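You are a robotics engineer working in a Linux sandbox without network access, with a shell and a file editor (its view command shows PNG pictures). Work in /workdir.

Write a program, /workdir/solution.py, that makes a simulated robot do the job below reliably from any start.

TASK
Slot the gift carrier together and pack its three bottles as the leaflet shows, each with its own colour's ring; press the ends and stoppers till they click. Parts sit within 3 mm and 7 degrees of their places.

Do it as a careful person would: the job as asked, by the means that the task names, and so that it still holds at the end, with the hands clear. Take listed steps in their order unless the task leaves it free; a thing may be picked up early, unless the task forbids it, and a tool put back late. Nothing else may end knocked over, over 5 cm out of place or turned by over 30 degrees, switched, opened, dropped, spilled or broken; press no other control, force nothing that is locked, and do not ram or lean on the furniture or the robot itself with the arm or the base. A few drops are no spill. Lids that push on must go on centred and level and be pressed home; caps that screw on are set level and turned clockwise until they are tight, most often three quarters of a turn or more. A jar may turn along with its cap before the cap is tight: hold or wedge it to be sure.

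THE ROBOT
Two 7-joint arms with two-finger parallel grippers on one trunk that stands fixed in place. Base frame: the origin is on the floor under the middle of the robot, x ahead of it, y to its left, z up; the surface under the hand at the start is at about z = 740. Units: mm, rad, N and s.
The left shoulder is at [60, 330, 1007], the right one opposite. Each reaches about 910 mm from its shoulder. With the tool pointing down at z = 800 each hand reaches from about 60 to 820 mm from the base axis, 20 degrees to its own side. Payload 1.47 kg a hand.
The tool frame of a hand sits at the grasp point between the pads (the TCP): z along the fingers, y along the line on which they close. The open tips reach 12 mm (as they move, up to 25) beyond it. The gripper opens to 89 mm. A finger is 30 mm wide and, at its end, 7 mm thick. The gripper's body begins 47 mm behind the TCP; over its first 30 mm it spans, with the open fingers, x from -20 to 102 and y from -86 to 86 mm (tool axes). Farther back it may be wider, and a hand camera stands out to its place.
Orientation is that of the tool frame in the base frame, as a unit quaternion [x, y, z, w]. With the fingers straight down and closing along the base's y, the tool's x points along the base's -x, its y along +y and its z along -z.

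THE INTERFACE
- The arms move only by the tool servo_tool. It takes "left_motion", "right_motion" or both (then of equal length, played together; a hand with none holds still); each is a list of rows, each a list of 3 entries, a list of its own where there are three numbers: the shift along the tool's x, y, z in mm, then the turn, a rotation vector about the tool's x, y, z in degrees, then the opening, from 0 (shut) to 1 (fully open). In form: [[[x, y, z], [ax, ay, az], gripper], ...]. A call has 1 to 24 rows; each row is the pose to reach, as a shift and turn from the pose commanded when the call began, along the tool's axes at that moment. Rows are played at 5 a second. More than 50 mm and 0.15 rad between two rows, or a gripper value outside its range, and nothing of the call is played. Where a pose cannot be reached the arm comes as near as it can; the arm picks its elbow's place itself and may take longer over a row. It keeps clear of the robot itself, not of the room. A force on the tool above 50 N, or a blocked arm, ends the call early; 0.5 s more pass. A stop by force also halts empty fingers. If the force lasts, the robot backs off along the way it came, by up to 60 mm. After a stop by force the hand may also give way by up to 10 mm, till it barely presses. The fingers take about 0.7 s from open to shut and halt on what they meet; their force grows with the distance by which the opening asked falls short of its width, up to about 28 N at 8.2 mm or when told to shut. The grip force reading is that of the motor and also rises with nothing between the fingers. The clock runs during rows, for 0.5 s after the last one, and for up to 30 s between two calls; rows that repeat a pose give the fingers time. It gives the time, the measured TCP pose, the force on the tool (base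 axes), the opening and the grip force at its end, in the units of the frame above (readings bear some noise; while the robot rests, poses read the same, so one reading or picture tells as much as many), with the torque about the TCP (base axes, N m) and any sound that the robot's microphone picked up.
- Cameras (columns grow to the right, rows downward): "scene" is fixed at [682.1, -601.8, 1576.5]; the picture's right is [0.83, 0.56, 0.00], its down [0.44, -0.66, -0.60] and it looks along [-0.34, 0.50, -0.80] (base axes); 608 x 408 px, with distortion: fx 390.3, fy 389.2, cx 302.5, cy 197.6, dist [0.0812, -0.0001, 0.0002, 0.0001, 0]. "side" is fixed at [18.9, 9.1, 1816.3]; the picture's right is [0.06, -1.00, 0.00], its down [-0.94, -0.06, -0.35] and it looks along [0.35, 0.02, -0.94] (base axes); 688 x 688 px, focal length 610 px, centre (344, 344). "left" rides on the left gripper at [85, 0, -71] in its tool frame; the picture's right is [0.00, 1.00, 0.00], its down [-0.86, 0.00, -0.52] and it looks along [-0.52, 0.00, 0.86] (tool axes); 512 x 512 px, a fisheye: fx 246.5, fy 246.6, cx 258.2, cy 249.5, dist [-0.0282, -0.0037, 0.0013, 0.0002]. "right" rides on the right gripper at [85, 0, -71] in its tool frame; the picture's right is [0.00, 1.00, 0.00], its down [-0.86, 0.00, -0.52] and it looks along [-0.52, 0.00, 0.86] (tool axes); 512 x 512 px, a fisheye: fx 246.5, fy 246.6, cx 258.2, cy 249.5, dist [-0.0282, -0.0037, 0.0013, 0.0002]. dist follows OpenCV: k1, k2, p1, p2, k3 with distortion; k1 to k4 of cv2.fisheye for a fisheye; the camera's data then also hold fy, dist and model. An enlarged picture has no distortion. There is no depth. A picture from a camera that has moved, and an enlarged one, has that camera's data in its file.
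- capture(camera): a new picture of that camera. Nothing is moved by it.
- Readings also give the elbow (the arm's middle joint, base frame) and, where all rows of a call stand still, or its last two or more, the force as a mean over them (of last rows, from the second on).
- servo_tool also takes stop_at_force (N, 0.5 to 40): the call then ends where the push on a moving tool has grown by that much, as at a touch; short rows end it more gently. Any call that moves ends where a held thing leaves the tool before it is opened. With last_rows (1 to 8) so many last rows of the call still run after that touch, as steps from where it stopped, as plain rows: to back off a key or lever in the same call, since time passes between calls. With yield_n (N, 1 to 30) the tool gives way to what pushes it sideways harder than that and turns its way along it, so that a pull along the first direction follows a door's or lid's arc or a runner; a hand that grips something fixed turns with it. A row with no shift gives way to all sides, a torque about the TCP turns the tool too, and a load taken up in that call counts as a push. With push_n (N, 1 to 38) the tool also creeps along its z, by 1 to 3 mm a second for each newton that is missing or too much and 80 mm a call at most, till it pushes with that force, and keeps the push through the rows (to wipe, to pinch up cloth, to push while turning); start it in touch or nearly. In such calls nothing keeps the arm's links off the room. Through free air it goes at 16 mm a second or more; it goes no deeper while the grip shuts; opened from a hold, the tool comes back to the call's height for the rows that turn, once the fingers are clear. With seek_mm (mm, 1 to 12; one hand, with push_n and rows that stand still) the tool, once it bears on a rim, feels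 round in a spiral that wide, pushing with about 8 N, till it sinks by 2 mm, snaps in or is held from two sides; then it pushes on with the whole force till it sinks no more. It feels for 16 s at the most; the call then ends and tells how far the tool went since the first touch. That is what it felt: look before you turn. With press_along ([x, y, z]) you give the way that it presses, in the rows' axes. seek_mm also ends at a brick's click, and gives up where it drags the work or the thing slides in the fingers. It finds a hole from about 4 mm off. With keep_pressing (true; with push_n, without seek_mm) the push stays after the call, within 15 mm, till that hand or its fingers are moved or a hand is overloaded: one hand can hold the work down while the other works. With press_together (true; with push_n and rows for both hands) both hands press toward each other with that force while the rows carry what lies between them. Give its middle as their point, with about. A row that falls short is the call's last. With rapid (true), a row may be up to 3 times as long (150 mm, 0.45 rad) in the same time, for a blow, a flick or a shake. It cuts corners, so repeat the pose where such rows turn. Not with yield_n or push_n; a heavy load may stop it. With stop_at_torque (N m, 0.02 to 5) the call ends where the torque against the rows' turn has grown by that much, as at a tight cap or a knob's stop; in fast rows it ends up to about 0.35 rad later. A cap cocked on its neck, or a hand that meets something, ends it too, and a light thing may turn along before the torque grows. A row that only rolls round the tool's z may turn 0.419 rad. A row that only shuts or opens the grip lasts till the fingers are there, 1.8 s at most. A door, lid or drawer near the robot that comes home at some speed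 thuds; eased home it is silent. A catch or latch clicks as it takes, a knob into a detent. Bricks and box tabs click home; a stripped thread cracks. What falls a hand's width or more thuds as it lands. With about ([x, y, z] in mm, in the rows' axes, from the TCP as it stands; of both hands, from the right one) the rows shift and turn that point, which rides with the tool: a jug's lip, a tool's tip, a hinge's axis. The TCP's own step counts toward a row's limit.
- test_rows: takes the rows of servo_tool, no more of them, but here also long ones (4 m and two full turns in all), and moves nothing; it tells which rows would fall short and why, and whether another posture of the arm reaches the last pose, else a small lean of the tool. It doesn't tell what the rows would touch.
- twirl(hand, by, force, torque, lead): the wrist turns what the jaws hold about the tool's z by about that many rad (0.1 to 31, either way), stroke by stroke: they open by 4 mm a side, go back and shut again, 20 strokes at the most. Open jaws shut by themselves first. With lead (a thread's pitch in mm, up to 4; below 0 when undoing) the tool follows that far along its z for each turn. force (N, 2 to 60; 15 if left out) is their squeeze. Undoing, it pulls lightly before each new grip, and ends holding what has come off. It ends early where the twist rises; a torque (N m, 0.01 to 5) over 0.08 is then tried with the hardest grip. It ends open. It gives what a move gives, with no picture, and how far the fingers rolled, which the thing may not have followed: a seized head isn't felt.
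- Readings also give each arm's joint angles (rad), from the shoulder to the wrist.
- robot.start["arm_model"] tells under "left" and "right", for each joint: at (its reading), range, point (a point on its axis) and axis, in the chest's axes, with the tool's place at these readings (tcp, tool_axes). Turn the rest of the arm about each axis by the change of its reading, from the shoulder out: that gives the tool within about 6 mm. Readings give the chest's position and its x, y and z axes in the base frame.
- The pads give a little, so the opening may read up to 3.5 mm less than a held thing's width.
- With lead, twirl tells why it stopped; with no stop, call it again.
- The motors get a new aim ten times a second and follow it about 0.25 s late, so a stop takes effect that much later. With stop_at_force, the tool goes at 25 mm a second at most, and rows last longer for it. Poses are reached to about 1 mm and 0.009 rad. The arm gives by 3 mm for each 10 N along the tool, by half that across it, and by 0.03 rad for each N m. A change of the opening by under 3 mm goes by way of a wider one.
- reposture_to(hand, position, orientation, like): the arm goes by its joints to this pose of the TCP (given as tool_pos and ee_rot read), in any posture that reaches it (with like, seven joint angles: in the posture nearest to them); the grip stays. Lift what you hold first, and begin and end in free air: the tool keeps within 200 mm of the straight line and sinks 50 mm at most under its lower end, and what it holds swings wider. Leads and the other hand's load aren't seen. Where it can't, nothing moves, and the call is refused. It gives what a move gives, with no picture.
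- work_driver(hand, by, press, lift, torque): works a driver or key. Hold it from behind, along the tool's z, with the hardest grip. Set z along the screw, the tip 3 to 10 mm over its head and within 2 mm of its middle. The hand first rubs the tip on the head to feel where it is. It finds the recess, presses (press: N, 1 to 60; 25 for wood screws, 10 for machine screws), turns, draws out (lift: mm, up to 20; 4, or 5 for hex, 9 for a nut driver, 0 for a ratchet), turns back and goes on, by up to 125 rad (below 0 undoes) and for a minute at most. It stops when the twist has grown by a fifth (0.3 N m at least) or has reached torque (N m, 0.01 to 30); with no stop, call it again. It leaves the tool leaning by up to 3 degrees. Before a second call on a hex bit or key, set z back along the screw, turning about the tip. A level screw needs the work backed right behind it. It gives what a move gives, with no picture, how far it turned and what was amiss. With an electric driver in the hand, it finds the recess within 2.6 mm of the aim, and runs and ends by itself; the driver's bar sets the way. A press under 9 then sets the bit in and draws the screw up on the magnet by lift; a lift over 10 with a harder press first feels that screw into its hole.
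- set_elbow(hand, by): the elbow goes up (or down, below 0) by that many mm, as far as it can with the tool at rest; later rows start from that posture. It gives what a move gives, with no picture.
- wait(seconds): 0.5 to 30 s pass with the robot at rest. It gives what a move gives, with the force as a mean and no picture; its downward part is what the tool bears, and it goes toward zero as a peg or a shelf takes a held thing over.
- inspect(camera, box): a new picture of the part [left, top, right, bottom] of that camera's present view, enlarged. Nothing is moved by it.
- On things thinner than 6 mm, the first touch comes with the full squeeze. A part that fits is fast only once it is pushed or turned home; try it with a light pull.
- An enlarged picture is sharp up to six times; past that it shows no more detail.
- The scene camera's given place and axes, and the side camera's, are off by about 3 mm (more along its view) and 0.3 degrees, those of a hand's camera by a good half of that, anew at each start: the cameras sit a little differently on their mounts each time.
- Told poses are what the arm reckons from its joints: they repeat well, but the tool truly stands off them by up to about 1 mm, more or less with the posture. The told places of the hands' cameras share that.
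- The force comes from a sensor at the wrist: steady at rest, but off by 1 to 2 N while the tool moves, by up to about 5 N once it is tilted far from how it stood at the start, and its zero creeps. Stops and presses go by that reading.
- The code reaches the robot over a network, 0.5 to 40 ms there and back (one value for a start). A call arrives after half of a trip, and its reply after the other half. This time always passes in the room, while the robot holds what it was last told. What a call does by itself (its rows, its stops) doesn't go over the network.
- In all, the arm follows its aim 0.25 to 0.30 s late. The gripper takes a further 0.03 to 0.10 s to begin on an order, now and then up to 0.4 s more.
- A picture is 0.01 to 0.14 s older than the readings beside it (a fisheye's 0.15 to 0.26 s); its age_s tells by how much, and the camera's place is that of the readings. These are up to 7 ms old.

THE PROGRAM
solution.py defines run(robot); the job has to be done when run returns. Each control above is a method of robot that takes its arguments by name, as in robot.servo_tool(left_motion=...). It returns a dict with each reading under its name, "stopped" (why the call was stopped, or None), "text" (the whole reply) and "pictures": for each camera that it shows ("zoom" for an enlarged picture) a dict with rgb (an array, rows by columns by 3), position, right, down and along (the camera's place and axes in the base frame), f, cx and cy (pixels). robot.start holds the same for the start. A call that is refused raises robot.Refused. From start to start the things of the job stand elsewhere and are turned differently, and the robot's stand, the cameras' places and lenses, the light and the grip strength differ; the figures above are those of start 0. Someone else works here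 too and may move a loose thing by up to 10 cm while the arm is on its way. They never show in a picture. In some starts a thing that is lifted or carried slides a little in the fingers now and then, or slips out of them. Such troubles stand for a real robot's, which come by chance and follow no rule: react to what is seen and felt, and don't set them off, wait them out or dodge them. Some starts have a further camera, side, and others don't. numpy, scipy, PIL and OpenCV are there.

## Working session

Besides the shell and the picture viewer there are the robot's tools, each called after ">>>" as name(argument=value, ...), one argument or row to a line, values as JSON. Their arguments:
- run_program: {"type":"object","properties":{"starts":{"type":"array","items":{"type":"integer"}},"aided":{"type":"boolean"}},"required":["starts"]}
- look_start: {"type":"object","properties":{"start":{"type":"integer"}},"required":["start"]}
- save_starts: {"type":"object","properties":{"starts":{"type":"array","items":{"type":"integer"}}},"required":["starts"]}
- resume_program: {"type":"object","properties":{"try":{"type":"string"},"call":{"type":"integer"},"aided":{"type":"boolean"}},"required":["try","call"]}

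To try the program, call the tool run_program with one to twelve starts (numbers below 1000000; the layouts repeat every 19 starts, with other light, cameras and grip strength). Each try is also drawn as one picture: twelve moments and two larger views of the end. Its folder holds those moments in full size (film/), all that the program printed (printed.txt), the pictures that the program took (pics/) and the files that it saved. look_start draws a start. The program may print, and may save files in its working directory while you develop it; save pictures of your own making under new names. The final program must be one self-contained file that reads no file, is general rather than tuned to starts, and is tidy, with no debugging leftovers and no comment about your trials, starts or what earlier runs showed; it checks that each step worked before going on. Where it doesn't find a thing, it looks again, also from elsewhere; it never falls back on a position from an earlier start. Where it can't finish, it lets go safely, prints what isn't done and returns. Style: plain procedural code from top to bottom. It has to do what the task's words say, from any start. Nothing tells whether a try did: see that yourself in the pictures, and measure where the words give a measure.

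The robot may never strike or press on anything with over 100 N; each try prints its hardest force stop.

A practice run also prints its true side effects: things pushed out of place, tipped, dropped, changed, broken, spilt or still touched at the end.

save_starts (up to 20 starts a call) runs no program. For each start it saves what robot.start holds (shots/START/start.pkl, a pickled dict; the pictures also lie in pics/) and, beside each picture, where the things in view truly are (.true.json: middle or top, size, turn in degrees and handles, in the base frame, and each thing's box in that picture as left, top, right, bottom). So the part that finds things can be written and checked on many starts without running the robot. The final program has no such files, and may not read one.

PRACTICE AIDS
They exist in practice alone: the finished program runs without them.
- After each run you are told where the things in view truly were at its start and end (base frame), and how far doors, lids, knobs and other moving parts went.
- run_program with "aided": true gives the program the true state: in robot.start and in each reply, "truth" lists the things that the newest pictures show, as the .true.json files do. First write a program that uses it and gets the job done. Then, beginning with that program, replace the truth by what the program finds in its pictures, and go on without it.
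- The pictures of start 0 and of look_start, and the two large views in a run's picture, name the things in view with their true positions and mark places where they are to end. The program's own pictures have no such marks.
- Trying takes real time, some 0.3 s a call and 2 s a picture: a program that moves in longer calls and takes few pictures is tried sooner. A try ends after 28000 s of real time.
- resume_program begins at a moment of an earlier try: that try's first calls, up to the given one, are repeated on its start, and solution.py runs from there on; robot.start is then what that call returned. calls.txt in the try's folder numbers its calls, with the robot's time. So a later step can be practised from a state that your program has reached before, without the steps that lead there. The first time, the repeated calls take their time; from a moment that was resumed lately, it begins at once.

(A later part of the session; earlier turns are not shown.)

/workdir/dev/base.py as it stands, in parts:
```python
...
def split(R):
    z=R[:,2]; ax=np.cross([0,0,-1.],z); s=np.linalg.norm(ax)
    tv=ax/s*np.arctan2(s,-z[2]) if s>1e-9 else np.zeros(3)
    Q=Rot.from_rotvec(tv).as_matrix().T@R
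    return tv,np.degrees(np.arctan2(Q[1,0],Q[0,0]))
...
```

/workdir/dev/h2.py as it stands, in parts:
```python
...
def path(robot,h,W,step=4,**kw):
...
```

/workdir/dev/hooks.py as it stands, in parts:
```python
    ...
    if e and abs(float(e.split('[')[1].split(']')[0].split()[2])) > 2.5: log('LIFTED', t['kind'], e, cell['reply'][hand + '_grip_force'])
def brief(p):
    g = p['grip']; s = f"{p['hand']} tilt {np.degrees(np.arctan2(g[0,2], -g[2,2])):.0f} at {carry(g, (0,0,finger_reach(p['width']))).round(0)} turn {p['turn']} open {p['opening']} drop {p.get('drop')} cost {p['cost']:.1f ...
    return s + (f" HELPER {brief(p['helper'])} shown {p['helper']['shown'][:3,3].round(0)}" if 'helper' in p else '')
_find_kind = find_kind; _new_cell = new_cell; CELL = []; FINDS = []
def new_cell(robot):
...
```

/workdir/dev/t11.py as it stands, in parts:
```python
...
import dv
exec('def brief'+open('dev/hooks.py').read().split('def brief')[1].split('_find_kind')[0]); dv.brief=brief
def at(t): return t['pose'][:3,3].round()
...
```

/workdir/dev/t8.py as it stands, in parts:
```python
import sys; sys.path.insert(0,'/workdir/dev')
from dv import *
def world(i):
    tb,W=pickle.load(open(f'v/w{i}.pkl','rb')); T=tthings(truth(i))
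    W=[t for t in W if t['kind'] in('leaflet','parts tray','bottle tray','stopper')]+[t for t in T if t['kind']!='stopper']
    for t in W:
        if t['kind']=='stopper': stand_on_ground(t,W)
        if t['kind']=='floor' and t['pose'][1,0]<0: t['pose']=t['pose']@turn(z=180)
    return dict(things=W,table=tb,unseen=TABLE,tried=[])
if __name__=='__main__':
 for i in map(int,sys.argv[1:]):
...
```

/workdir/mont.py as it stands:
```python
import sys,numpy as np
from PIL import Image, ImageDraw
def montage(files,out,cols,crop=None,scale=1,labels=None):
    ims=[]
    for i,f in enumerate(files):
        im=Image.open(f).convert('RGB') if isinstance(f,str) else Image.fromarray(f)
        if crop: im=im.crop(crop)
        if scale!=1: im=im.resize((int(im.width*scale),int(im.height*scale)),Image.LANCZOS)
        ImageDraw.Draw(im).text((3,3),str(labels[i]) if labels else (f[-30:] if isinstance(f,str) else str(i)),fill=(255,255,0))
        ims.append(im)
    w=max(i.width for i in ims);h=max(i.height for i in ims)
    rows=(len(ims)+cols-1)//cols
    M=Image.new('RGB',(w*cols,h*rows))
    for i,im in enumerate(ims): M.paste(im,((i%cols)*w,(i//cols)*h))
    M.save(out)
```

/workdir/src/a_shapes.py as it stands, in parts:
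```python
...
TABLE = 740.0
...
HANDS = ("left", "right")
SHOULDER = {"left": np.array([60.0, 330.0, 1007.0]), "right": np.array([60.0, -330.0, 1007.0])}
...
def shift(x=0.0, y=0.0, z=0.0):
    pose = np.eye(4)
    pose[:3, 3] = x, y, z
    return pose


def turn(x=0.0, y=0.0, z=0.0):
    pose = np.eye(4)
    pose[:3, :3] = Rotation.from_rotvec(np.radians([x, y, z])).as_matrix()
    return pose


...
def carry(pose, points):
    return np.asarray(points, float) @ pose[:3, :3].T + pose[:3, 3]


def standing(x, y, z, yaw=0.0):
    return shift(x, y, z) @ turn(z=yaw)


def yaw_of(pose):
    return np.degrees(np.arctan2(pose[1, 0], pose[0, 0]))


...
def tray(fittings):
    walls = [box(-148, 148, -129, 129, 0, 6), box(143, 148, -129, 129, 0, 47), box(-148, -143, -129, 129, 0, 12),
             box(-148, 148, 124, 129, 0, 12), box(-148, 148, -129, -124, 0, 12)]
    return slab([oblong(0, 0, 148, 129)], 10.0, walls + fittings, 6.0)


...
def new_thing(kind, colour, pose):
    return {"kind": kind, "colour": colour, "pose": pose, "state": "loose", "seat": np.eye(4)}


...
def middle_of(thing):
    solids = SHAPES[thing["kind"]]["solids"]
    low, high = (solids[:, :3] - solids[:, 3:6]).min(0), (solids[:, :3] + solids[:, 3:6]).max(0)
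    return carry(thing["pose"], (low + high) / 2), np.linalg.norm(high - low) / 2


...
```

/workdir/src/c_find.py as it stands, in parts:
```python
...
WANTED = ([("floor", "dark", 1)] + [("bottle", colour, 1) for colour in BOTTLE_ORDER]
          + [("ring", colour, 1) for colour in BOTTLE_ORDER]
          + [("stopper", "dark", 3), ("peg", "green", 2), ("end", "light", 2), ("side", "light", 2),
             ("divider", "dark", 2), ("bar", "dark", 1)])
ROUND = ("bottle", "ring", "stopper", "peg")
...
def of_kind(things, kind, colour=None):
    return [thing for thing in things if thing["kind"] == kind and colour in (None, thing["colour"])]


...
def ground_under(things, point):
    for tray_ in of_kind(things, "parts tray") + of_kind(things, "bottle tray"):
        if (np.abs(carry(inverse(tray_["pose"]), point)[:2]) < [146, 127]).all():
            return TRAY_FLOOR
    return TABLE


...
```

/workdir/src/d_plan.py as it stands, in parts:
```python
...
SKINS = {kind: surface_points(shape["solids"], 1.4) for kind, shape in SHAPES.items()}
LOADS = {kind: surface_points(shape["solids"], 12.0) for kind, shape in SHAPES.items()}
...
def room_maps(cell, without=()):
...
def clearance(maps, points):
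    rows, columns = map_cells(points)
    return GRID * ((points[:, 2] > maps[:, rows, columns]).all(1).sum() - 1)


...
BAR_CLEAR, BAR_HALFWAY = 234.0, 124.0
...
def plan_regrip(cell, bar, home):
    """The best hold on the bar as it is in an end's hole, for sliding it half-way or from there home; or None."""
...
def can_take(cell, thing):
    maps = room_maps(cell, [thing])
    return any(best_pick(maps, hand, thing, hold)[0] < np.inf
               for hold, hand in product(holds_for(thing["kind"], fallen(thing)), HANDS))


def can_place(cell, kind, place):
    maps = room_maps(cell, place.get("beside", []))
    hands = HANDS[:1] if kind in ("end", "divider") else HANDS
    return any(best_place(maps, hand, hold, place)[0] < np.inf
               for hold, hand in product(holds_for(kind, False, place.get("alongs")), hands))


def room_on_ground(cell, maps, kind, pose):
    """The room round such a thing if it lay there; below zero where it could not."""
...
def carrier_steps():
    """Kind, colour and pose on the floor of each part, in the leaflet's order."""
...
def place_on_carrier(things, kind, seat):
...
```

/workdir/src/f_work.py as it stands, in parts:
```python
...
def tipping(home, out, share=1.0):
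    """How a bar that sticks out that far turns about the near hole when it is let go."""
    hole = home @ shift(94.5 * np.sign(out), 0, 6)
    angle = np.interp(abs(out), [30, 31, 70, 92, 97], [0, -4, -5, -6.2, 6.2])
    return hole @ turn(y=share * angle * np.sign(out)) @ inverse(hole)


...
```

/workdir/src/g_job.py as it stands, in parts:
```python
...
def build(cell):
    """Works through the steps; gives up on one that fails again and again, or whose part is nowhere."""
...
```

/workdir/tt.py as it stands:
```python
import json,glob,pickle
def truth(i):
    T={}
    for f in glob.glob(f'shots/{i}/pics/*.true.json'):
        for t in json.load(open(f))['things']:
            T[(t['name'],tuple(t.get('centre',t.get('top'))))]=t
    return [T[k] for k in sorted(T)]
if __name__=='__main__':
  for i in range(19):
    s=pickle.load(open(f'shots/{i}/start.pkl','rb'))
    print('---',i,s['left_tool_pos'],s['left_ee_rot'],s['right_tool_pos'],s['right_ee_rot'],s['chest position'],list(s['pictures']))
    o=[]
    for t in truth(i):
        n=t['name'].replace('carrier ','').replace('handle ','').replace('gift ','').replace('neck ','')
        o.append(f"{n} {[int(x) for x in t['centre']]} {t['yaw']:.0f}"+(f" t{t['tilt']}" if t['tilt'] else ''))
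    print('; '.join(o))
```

View /workdir/v/a.png

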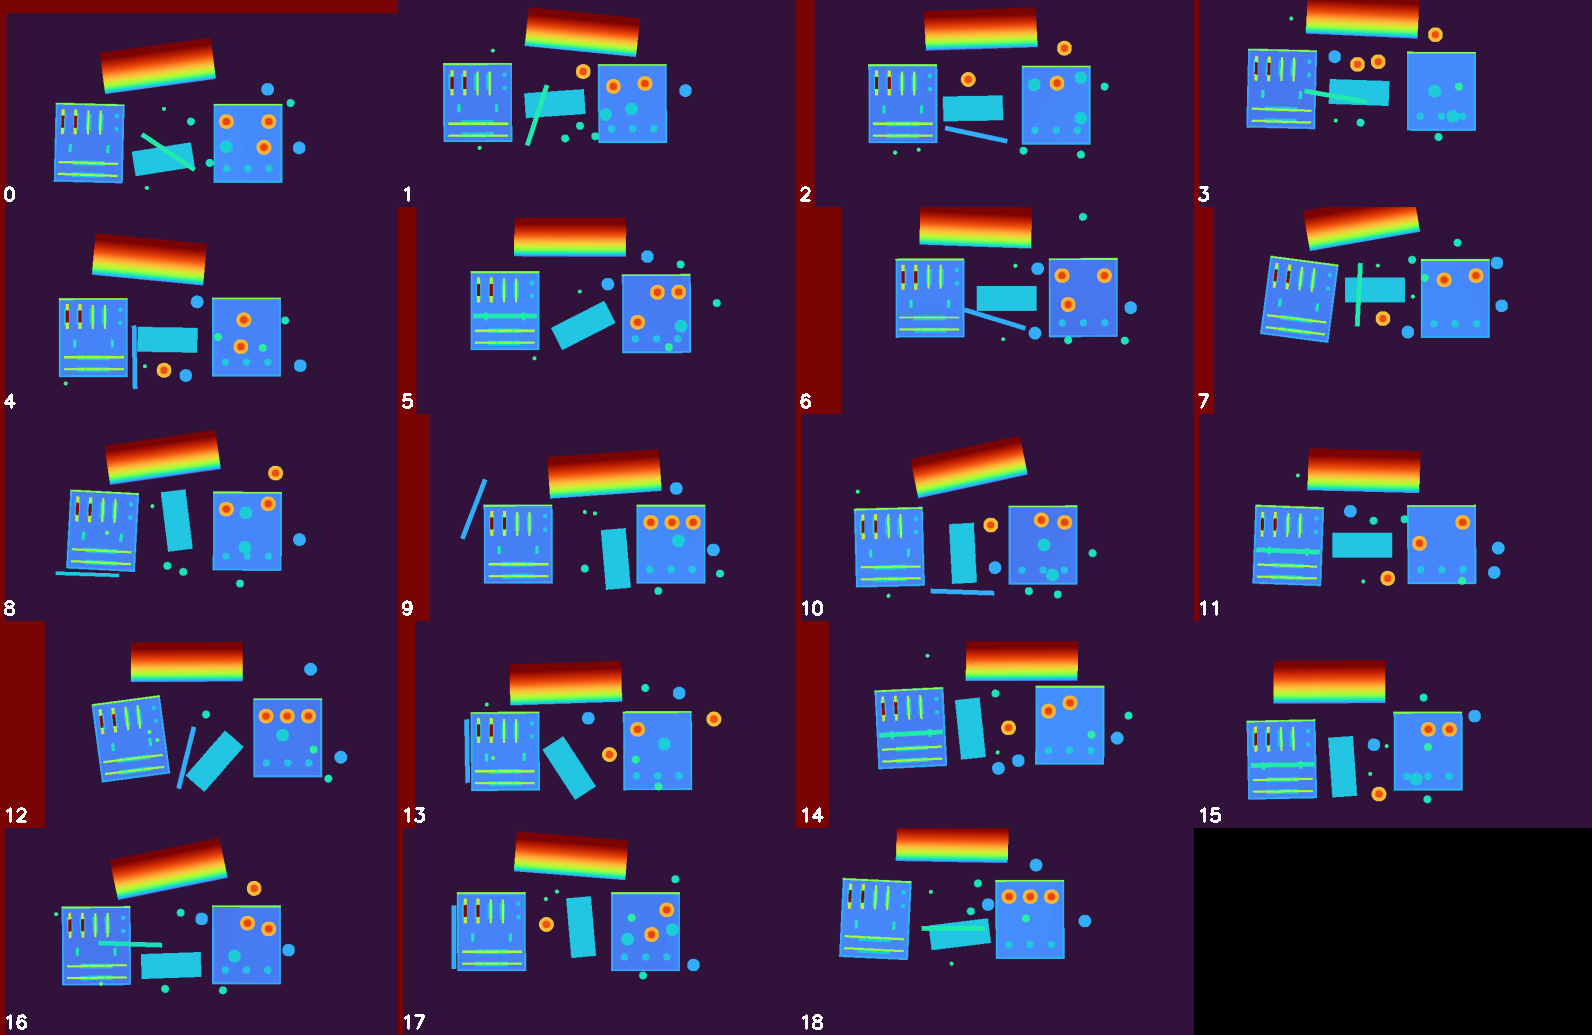

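```bash
cd /workdir && cat > dev/t25.py <<'E'
"""planner on random layouts: t25.py FIRST LAST [v]"""
import sys; sys.path.insert(0,'/workdir/dev')
from t8 import *
import dv
exec('def brief'+open('dev/hooks.py').read().split('def brief')[1].split('_find_kind')[0]); dv.brief=brief
BASE=[world(i) for i in range(19)]
def home(W,k): return of_kind(W,'parts tray' if k in('peg','bar') else 'bottle tray')[0]['pose']
def rworld(seed):
    rng=np.random.default_rng(seed); c=copy.deepcopy(BASE[rng.integers(19)])
    W=c['things']=[t for t in c['things'] if t['kind'] in('leaflet','parts tray','bottle tray','end','side','divider')]
    for k,col,n in [('floor','dark',1)]+[w for w in WANTED if w[0] in('bottle','bar','ring','stopper','peg')]:
        for _ in range(n):
            m=room_maps(c)
            for tries in range(500):
                O=BASE[rng.integers(19)]['things']; L=of_kind(O,k); o=L[rng.integers(len(L))]
                ref=lambda W:(home(W,'peg')+home(W,'ring'))[:3,3]/2 if k=='floor' else home(W,k)[:3,3]
                p=o['pose'][:3,3]-ref(O)+ref(W)+rng.normal(size=3)*25
                P=standing(p[0],p[1],ground_under(W,p),yaw_of(o['pose'])+rng.normal()*25)
                if k=='bar' and rng.random()<.3 and of_kind(W,'floor'):
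                    F=of_kind(W,'floor')[0]['pose']; P=F@standing(rng.uniform(-80,80),rng.uniform(-30,30),16,rng.uniform(0,180))
                    if clearance(m,carry(P,LOADS[k])+[0,0,3])>=0: break
                    continue
                if k=='floor' and P[1,0]<0: P=P@turn(z=180)
                if room_on_ground(c,m,k,P)>=rng.choice([2,4,8]) and p[0]>245 and (k!='floor' or P[2,3]==TABLE): break
            W.append(new_thing(k,col,P))
    return c
def at(t): return t['pose'][:3,3].round()
LINES=[]
def lg(*a):
    if not (a[0]=='STEP' and 'HELPER' not in a[4] and float(a[4].split('cost ')[1])<18): LINES.append(' '.join(map(str,a)))
dv.log=lg; dv.at=at; dv.T0=time.time()
def pick(c,t,p): c['held'][p['hand']]=t; return True
def put_down(c,h,seat): t=c['held'][h]; t['pose']=seat; c['held'][h]=None; return True
def push(c,t,way): lg("PUSH",t['kind'],way); t['pose']=shift(*way)@t['pose']; return True
def bring(c,h,p,seat,gate):
    t=c['held'][h]; t.update(pose=p['seat'],state='set',seat=seat); c['held'][h]=None
    if t['kind']=='bar':
        out=BAR_HALFWAY*np.sign((inverse(seat)@gate)[0,3]); H=p['seat']
        for o in (out,0.01):
            t['pose']=tipping(H,o)@H@shift(o); r=plan_regrip(c,t,H)
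            if not r: lg('NO REGRIP',o); return False
    return True
dv.find_carrier=lambda c:[]; dv.stays_in_seat=lambda *a:True; dv.pick=pick; dv.put_down=put_down; dv.push=push; dv.bring_and_fit=bring; dv.search_table=lambda *a,**k:0
def draw(c,i):
    m=room_maps(c)[0]; im=cv2.applyColorMap(np.clip((m-740)**.5*17,0,255).astype(np.uint8),cv2.COLORMAP_TURBO)[180:570,100:850][::-1,::-1].copy()
    cv2.putText(im,str(i),(3,380),0,.8,(255,255,255),2); return im
if __name__=='__main__':
  S=range(int(sys.argv[1]),int(sys.argv[2])) if sys.argv[1]!='v' else list(map(int,sys.argv[2:])); ims=[]
  for i in S:
    c=rworld(i); c.update(held=dict.fromkeys(HANDS),steps=carrier_steps(),rearranged=True,clearings=0); t0=time.time(); LINES.clear()
    build(c); print('layout',i,'left',len(c['steps']),c['steps'][0][:2] if c['steps'] else '',round(time.time()-t0),'aside',sum(l.startswith(('ASIDE','PUSH')) for l in LINES),'hard',sum(l.startswith('STEP') for l in LINES),flush=True)
    if sys.argv[1]=='v':
        print(*['   '+l[:150] for l in LINES[:14]],sep='\n'); ims.append(draw(c,i))
        if c['steps']: print('   stuck',[at(t) for t in of_kind(c['things'],*c['steps'][0][:2]) if t['state']=='loose'],[can_take(c,t) for t in of_kind(c['things'],*c['steps'][0][:2]) if t['state']=='loose'],can_place(c,c['steps'][0][0],place_on_carrier(c['things'],*c['steps'][0][::2])))
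  if ims:
    if len(ims)%2: ims.append(ims[0]*0)
    cv2.imwrite('v/a.png',np.vstack([np.hstack(ims[i:i+2]) for i in range(0,len(ims),2)]))
E
(timeout 1700 python3 dev/t25.py 0 50 > v/r1.txt 2>&1 &); (timeout 1700 python3 dev/t25.py 50 100 > v/r2.txt 2>&1 &); sleep 570; cat v/r1.txt v/r2.txt | wc -l;  cat v/r1.txt v/r2.txt | grep -v "left 0"
```

```text
49
layout 8 left 4 ('stopper', 'dark') 64 aside 2 hard 0
layout 14 left 1 ('peg', 'green') 90 aside 1 hard 0
layout 56 left 4 ('stopper', 'dark') 46 aside 0 hard 0
layout 60 left 9 ('ring', 'red') 73 aside 3 hard 0
layout 63 left 4 ('stopper', 'dark') 39 aside 0 hard 0
layout 66 left 4 ('stopper', 'dark') 37 aside 1 hard 0
layout 69 left 1 ('peg', 'green') 70 aside 2 hard 1
```

```bash
cd /workdir && sleep 500; cat v/r1.txt v/r2.txt | wc -l;  cat v/r1.txt v/r2.txt | grep -v "left 0"
```

```text
94
layout 8 left 4 ('stopper', 'dark') 64 aside 2 hard 0
layout 14 left 1 ('peg', 'green') 90 aside 1 hard 0
layout 42 left 7 ('ring', 'blue') 111 aside 0 hard 0
layout 56 left 4 ('stopper', 'dark') 46 aside 0 hard 0
layout 60 left 9 ('ring', 'red') 73 aside 3 hard 0
layout 63 left 4 ('stopper', 'dark') 39 aside 0 hard 0
layout 66 left 4 ('stopper', 'dark') 37 aside 1 hard 0
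layout 69 left 1 ('peg', 'green') 70 aside 2 hard 1
layout 72 left 4 ('stopper', 'dark') 52 aside 2 hard 0
```

```bash
cd /workdir && (python3 dev/t25.py v 8 14 42 56 > v/r3.txt; cp v/a.png v/b.png) & cd /workdir; sleep 100; python3 dev/t25.py v 60 63 66 69 72 > v/r4.txt; wait; cat v/r3.txt v/r4.txt; python3 -c "
import cv2,numpy as np
a,b=cv2.imread('/workdir/v/a.png'),cv2.imread('/workdir/v/b.png'); print(a.shape,b.shape); cv2.imwrite('/workdir/v/a.png',cv2.resize(np.vstack([b,a]),None,fx=.9,fy=.9,interpolation=cv2.INTER_AREA))"
```

```text
layout 8 left 4 ('stopper', 'dark') 74 aside 2 hard 0
   ASIDE bar [460.   0. 756.] [404.45 470.73 740.  ] left tilt 0 at [0. 0. 2.] turn 180 open 32.0 drop 0.0 cost 5.6
   SNAG stopper [ 702. -170.  740.]
   SNAG stopper [560. -16. 740.]
   ASIDE stopper [560. -16. 740.] [ 541.03 -105.87  740.  ] right tilt 14 at [ 7.  0. 17.] turn 0 open 43.5 drop 0.0 cost 7.2
   SNAG stopper [ 702. -170.  740.]
   stuck [array([ 702., -170.,  740.])] [False] True
layout 14 left 1 ('peg', 'green') 117 aside 1 hard 0
   ASIDE bar [398.   3. 756.] [697.75   4.22 740.  ] left tilt 0 at [90.  0.  2.] turn 0 open 32.0 drop 0.0 cost 6.5
   SNAG peg [623. -12. 740.]
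   stuck [array([623., -12., 740.])] [False] True
layout 42 left 7 ('ring', 'blue') 88 aside 0 hard 0
   SNAG ring [ 729. -248.  740.]
   stuck [array([ 729., -248.,  740.])] [False] True
layout 56 left 4 ('stopper', 'dark') 45 aside 0 hard 0
   SNAG stopper [ 770. -491.  740.]
   SNAG bar [765. 400. 740.]
   stuck [array([ 770., -491.,  740.])] [False] True
layout 60 left 9 ('ring', 'red') 98 aside 3 hard 0
   ASIDE bar [611. 159. 756.] [ 523.51 -463.14  740.  ] right tilt 14 at [-83.   0.   5.] turn 180 open 32.0 drop 0.0 cost 12.0
   SNAG bottle [ 687. -314.  746.]
   SNAG ring [ 788. -307.  740.]
   SNAG ring [684.  93. 740.]
   ASIDE ring [684.  93. 740.] [454.08 143.59 740.  ] left tilt 0 at [0. 0. 2.] turn 105 open 62.0 drop 0.0 cost 5.4
   SNAG bottle [ 687. -314.  746.]
   SNAG ring [ 788. -307.  740.]
   ASIDE bottle [ 687. -314.  746.] [ 559.16 -191.38  746.  ] right tilt 0 at [  0.   0. 131.] turn 75 open 42.0 drop 0.0 cost 4.4
   stuck [array([ 788., -307.,  740.])] [False] True
layout 63 left 4 ('stopper', 'dark') 41 aside 0 hard 0
   SNAG stopper [ 809. -156.  740.]
   stuck [array([ 809., -156.,  740.])] [False] True
layout 66 left 4 ('stopper', 'dark') 32 aside 1 hard 0
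   SNAG end [625. 445. 746.]
   ASIDE end [625. 445. 746.] [502.57 166.1  740.  ] left tilt 0 at [  0.   0. 174.] turn 0 open 25.0 drop 0.0 cost 4.1
   stuck [array([ 816., -183.,  740.])] [False] True
layout 69 left 1 ('peg', 'green') 65 aside 2 hard 1
   ASIDE bar [499. 139. 756.] [ 656.26 -354.9   740.  ] right tilt 0 at [0. 0. 2.] turn 0 open 32.0 drop 0.0 cost 6.8
   SNAG bottle [671.  95. 740.]
   SNAG peg [682. 462. 746.]
   ASIDE bottle [671.  95. 740.] [ 634.82 -211.6   746.  ] right tilt 38 at [  0.   0. 131.] turn 90 open 42.0 drop 0.0 cost 14.0
   STEP dark stopper [-62.4   0. ] right tilt 27 at [ 9.  0. 20.] turn 0 open 43.5 drop 0.0 cost 18.9 191
   stuck [array([682., 462., 746.])] [False] True
layout 72 left 4 ('stopper', 'dark') 47 aside 2 hard 0
   ASIDE bar [485. 196. 756.] [ 568.81 -356.62  740.  ] right tilt 0 at [-45.   0.   2.] turn 180 open 32.0 drop 0.0 cost 7.1
   SNAG stopper [ 840. -128.  740.]
   SNAG stopper [673. 103. 740.]
   ASIDE stopper [673. 103. 740.] [465.63  11.   740.  ] left tilt 0 at [ 0.  0. 14.] turn 345 open 43.5 drop 0.0 cost 5.6
   SNAG stopper [ 840. -128.  740.]
   SNAG bar [ 569. -357.  740.]
   stuck [array([ 840., -128.,  740.])] [False] True
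(1170, 1500, 3) (780, 1500, 3)
```

View /workdir/v/a.png

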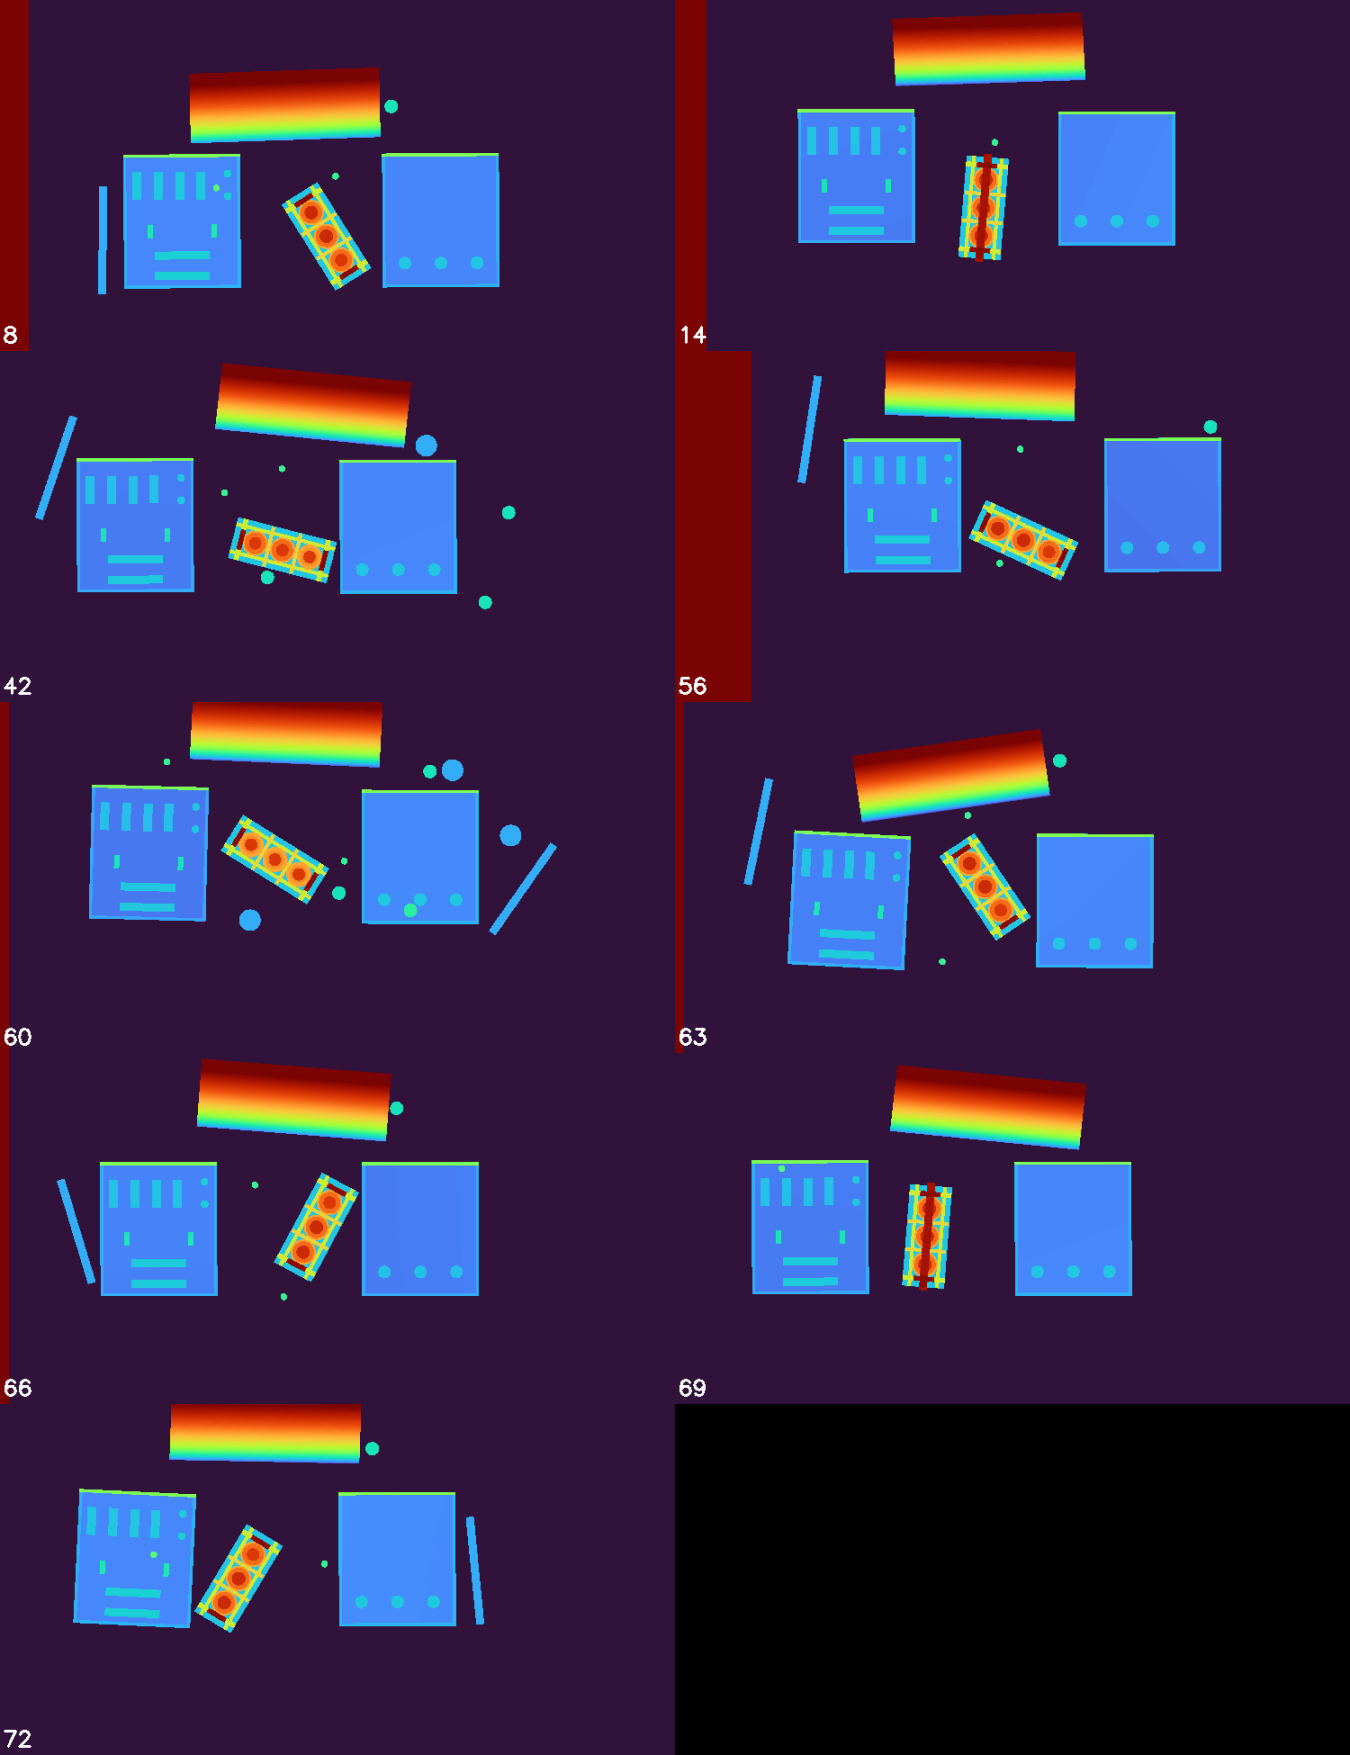

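```bash
cd /workdir && cat > dev/t26.py <<'E'
import sys; sys.path.insert(0,'/workdir/dev')
from t8 import *
from scipy.spatial import cKDTree as K
R={}
for i in range(19):
    W=world(i)['things']; xy=lambda t:carry(t['pose'],SKINS[t['kind']][::3])
    for t in W:
        if t['kind'] not in ROUND+('bar',): continue
        p=xy(t)[:,:2]
        for o in W:
            if o is t: continue
            q=xy(o); k=o['kind']
            if 'tray' in k:
                if ground_under([o],t['pose'][:3,3])>TABLE: q=q[q[:,2]>770]; k='wall(in)'
                else: R.setdefault('wall(out)',[]).append((round(K(q[q[:,2]>770][:,:2]).query(p)[0].min()),t['kind'][:3],i)); k='tray(out)'
            elif k in('end','side','divider'): k='plate'
            elif k in('ring','stopper','peg'): k='small'
            R.setdefault(k,[]).append((round(K(q[:,:2]).query(p)[0].min()),t['kind'][:3],i))
        R.setdefault('far',[]).append((-round(min(np.linalg.norm((middle_of(t)[0]-s)[:2]) for s in SHOULDER.values())),t['kind'][:3],i))
for k in R: print(k,*['%d%s%d'%r for r in sorted(R[k])[:14]])
E
python3 dev/t26.py
```

```text
leaflet 32peg11 33rin9 34sto14 37rin13 41bot3 42rin4 49bot1 52peg3 54rin11 55peg9 57bot14 58rin6 59peg17 59rin5
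wall(out) 5rin7 18sto0 21sto7 22bar9 23bar13 23peg13 23sto5 24peg16 25rin15 31rin6 32rin0 34bot1 34rin18 35rin4
tray(out) 0bar3 0bar6 0bar16 0sto1 0sto6 0sto11 1sto0 3sto4 3sto17 4rin7 5bar17 6bar13 6rin18 7rin16
small 18bar6 19peg15 19rin15 23bot9 24bar4 24bot12 25bot8 25peg9 25peg9 26bot15 28bot17 29peg12 29peg12 30bot17
bottle 23rin9 24rin12 25bot3 25bot3 25rin8 26bot5 26bot5 26bot9 26bot9 26bot9 26bot9 26bot12 26bot12 26bot12
plate 14peg16 17bar16 18bar16 21bar13 22bar13 23bar17 23bar17 26bar6 28peg12 30bar17 31bar13 34bar4 35bar4 36bar8
floor 0bar0 0bar1 0bar3 0bar7 0bar18 3bar6 4bar4 7bar12 19bar2 21sto18 22bar10 24bar16 24peg7 27sto16
bar 18rin6 24peg4 42sto0 42sto18 49peg6 49sto12 52peg7 56sto2 59rin18 59sto3 61bot7 65rin10 75bot4 75peg3
far -843sto6 -809peg3 -759peg14 -757bot3 -749rin18 -745sto7 -741sto18 -734peg7 -724bot3 -712rin12 -710sto7 -698rin5 -697bot2 -693bot1
wall(in) 13bot8 16rin2 22bot10 29bot7 30bot18 30bot18 31bot10 31bot14 31bot18 33bot2 33bot6 33bot6 33bot8 33bot9
```

```bash
cd /workdir && ls && wc -l src/*.py && cat mk.sh
```

```text
__pycache__
dev
lg.sh
mk.sh
mont.py
pics
runs
shots
solution.py
src
start0
tt.py
v
   328 src/a_shapes.py
   314 src/b_vision.py
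   188 src/c_find.py
   405 src/d_plan.py
   254 src/e_move.py
   435 src/f_work.py
   260 src/g_job.py
  2184 total
#!/bin/bash
# mk.sh [final | extra files]
cd /workdir
if [ "$1" = final ]; then cat src/*.py | grep -v '#dev$' > solution.py
else cat src/*.py dev/hooks.py "$@" > solution.py; fi
python3 -m py_compile solution.py && wc -l solution.py
```

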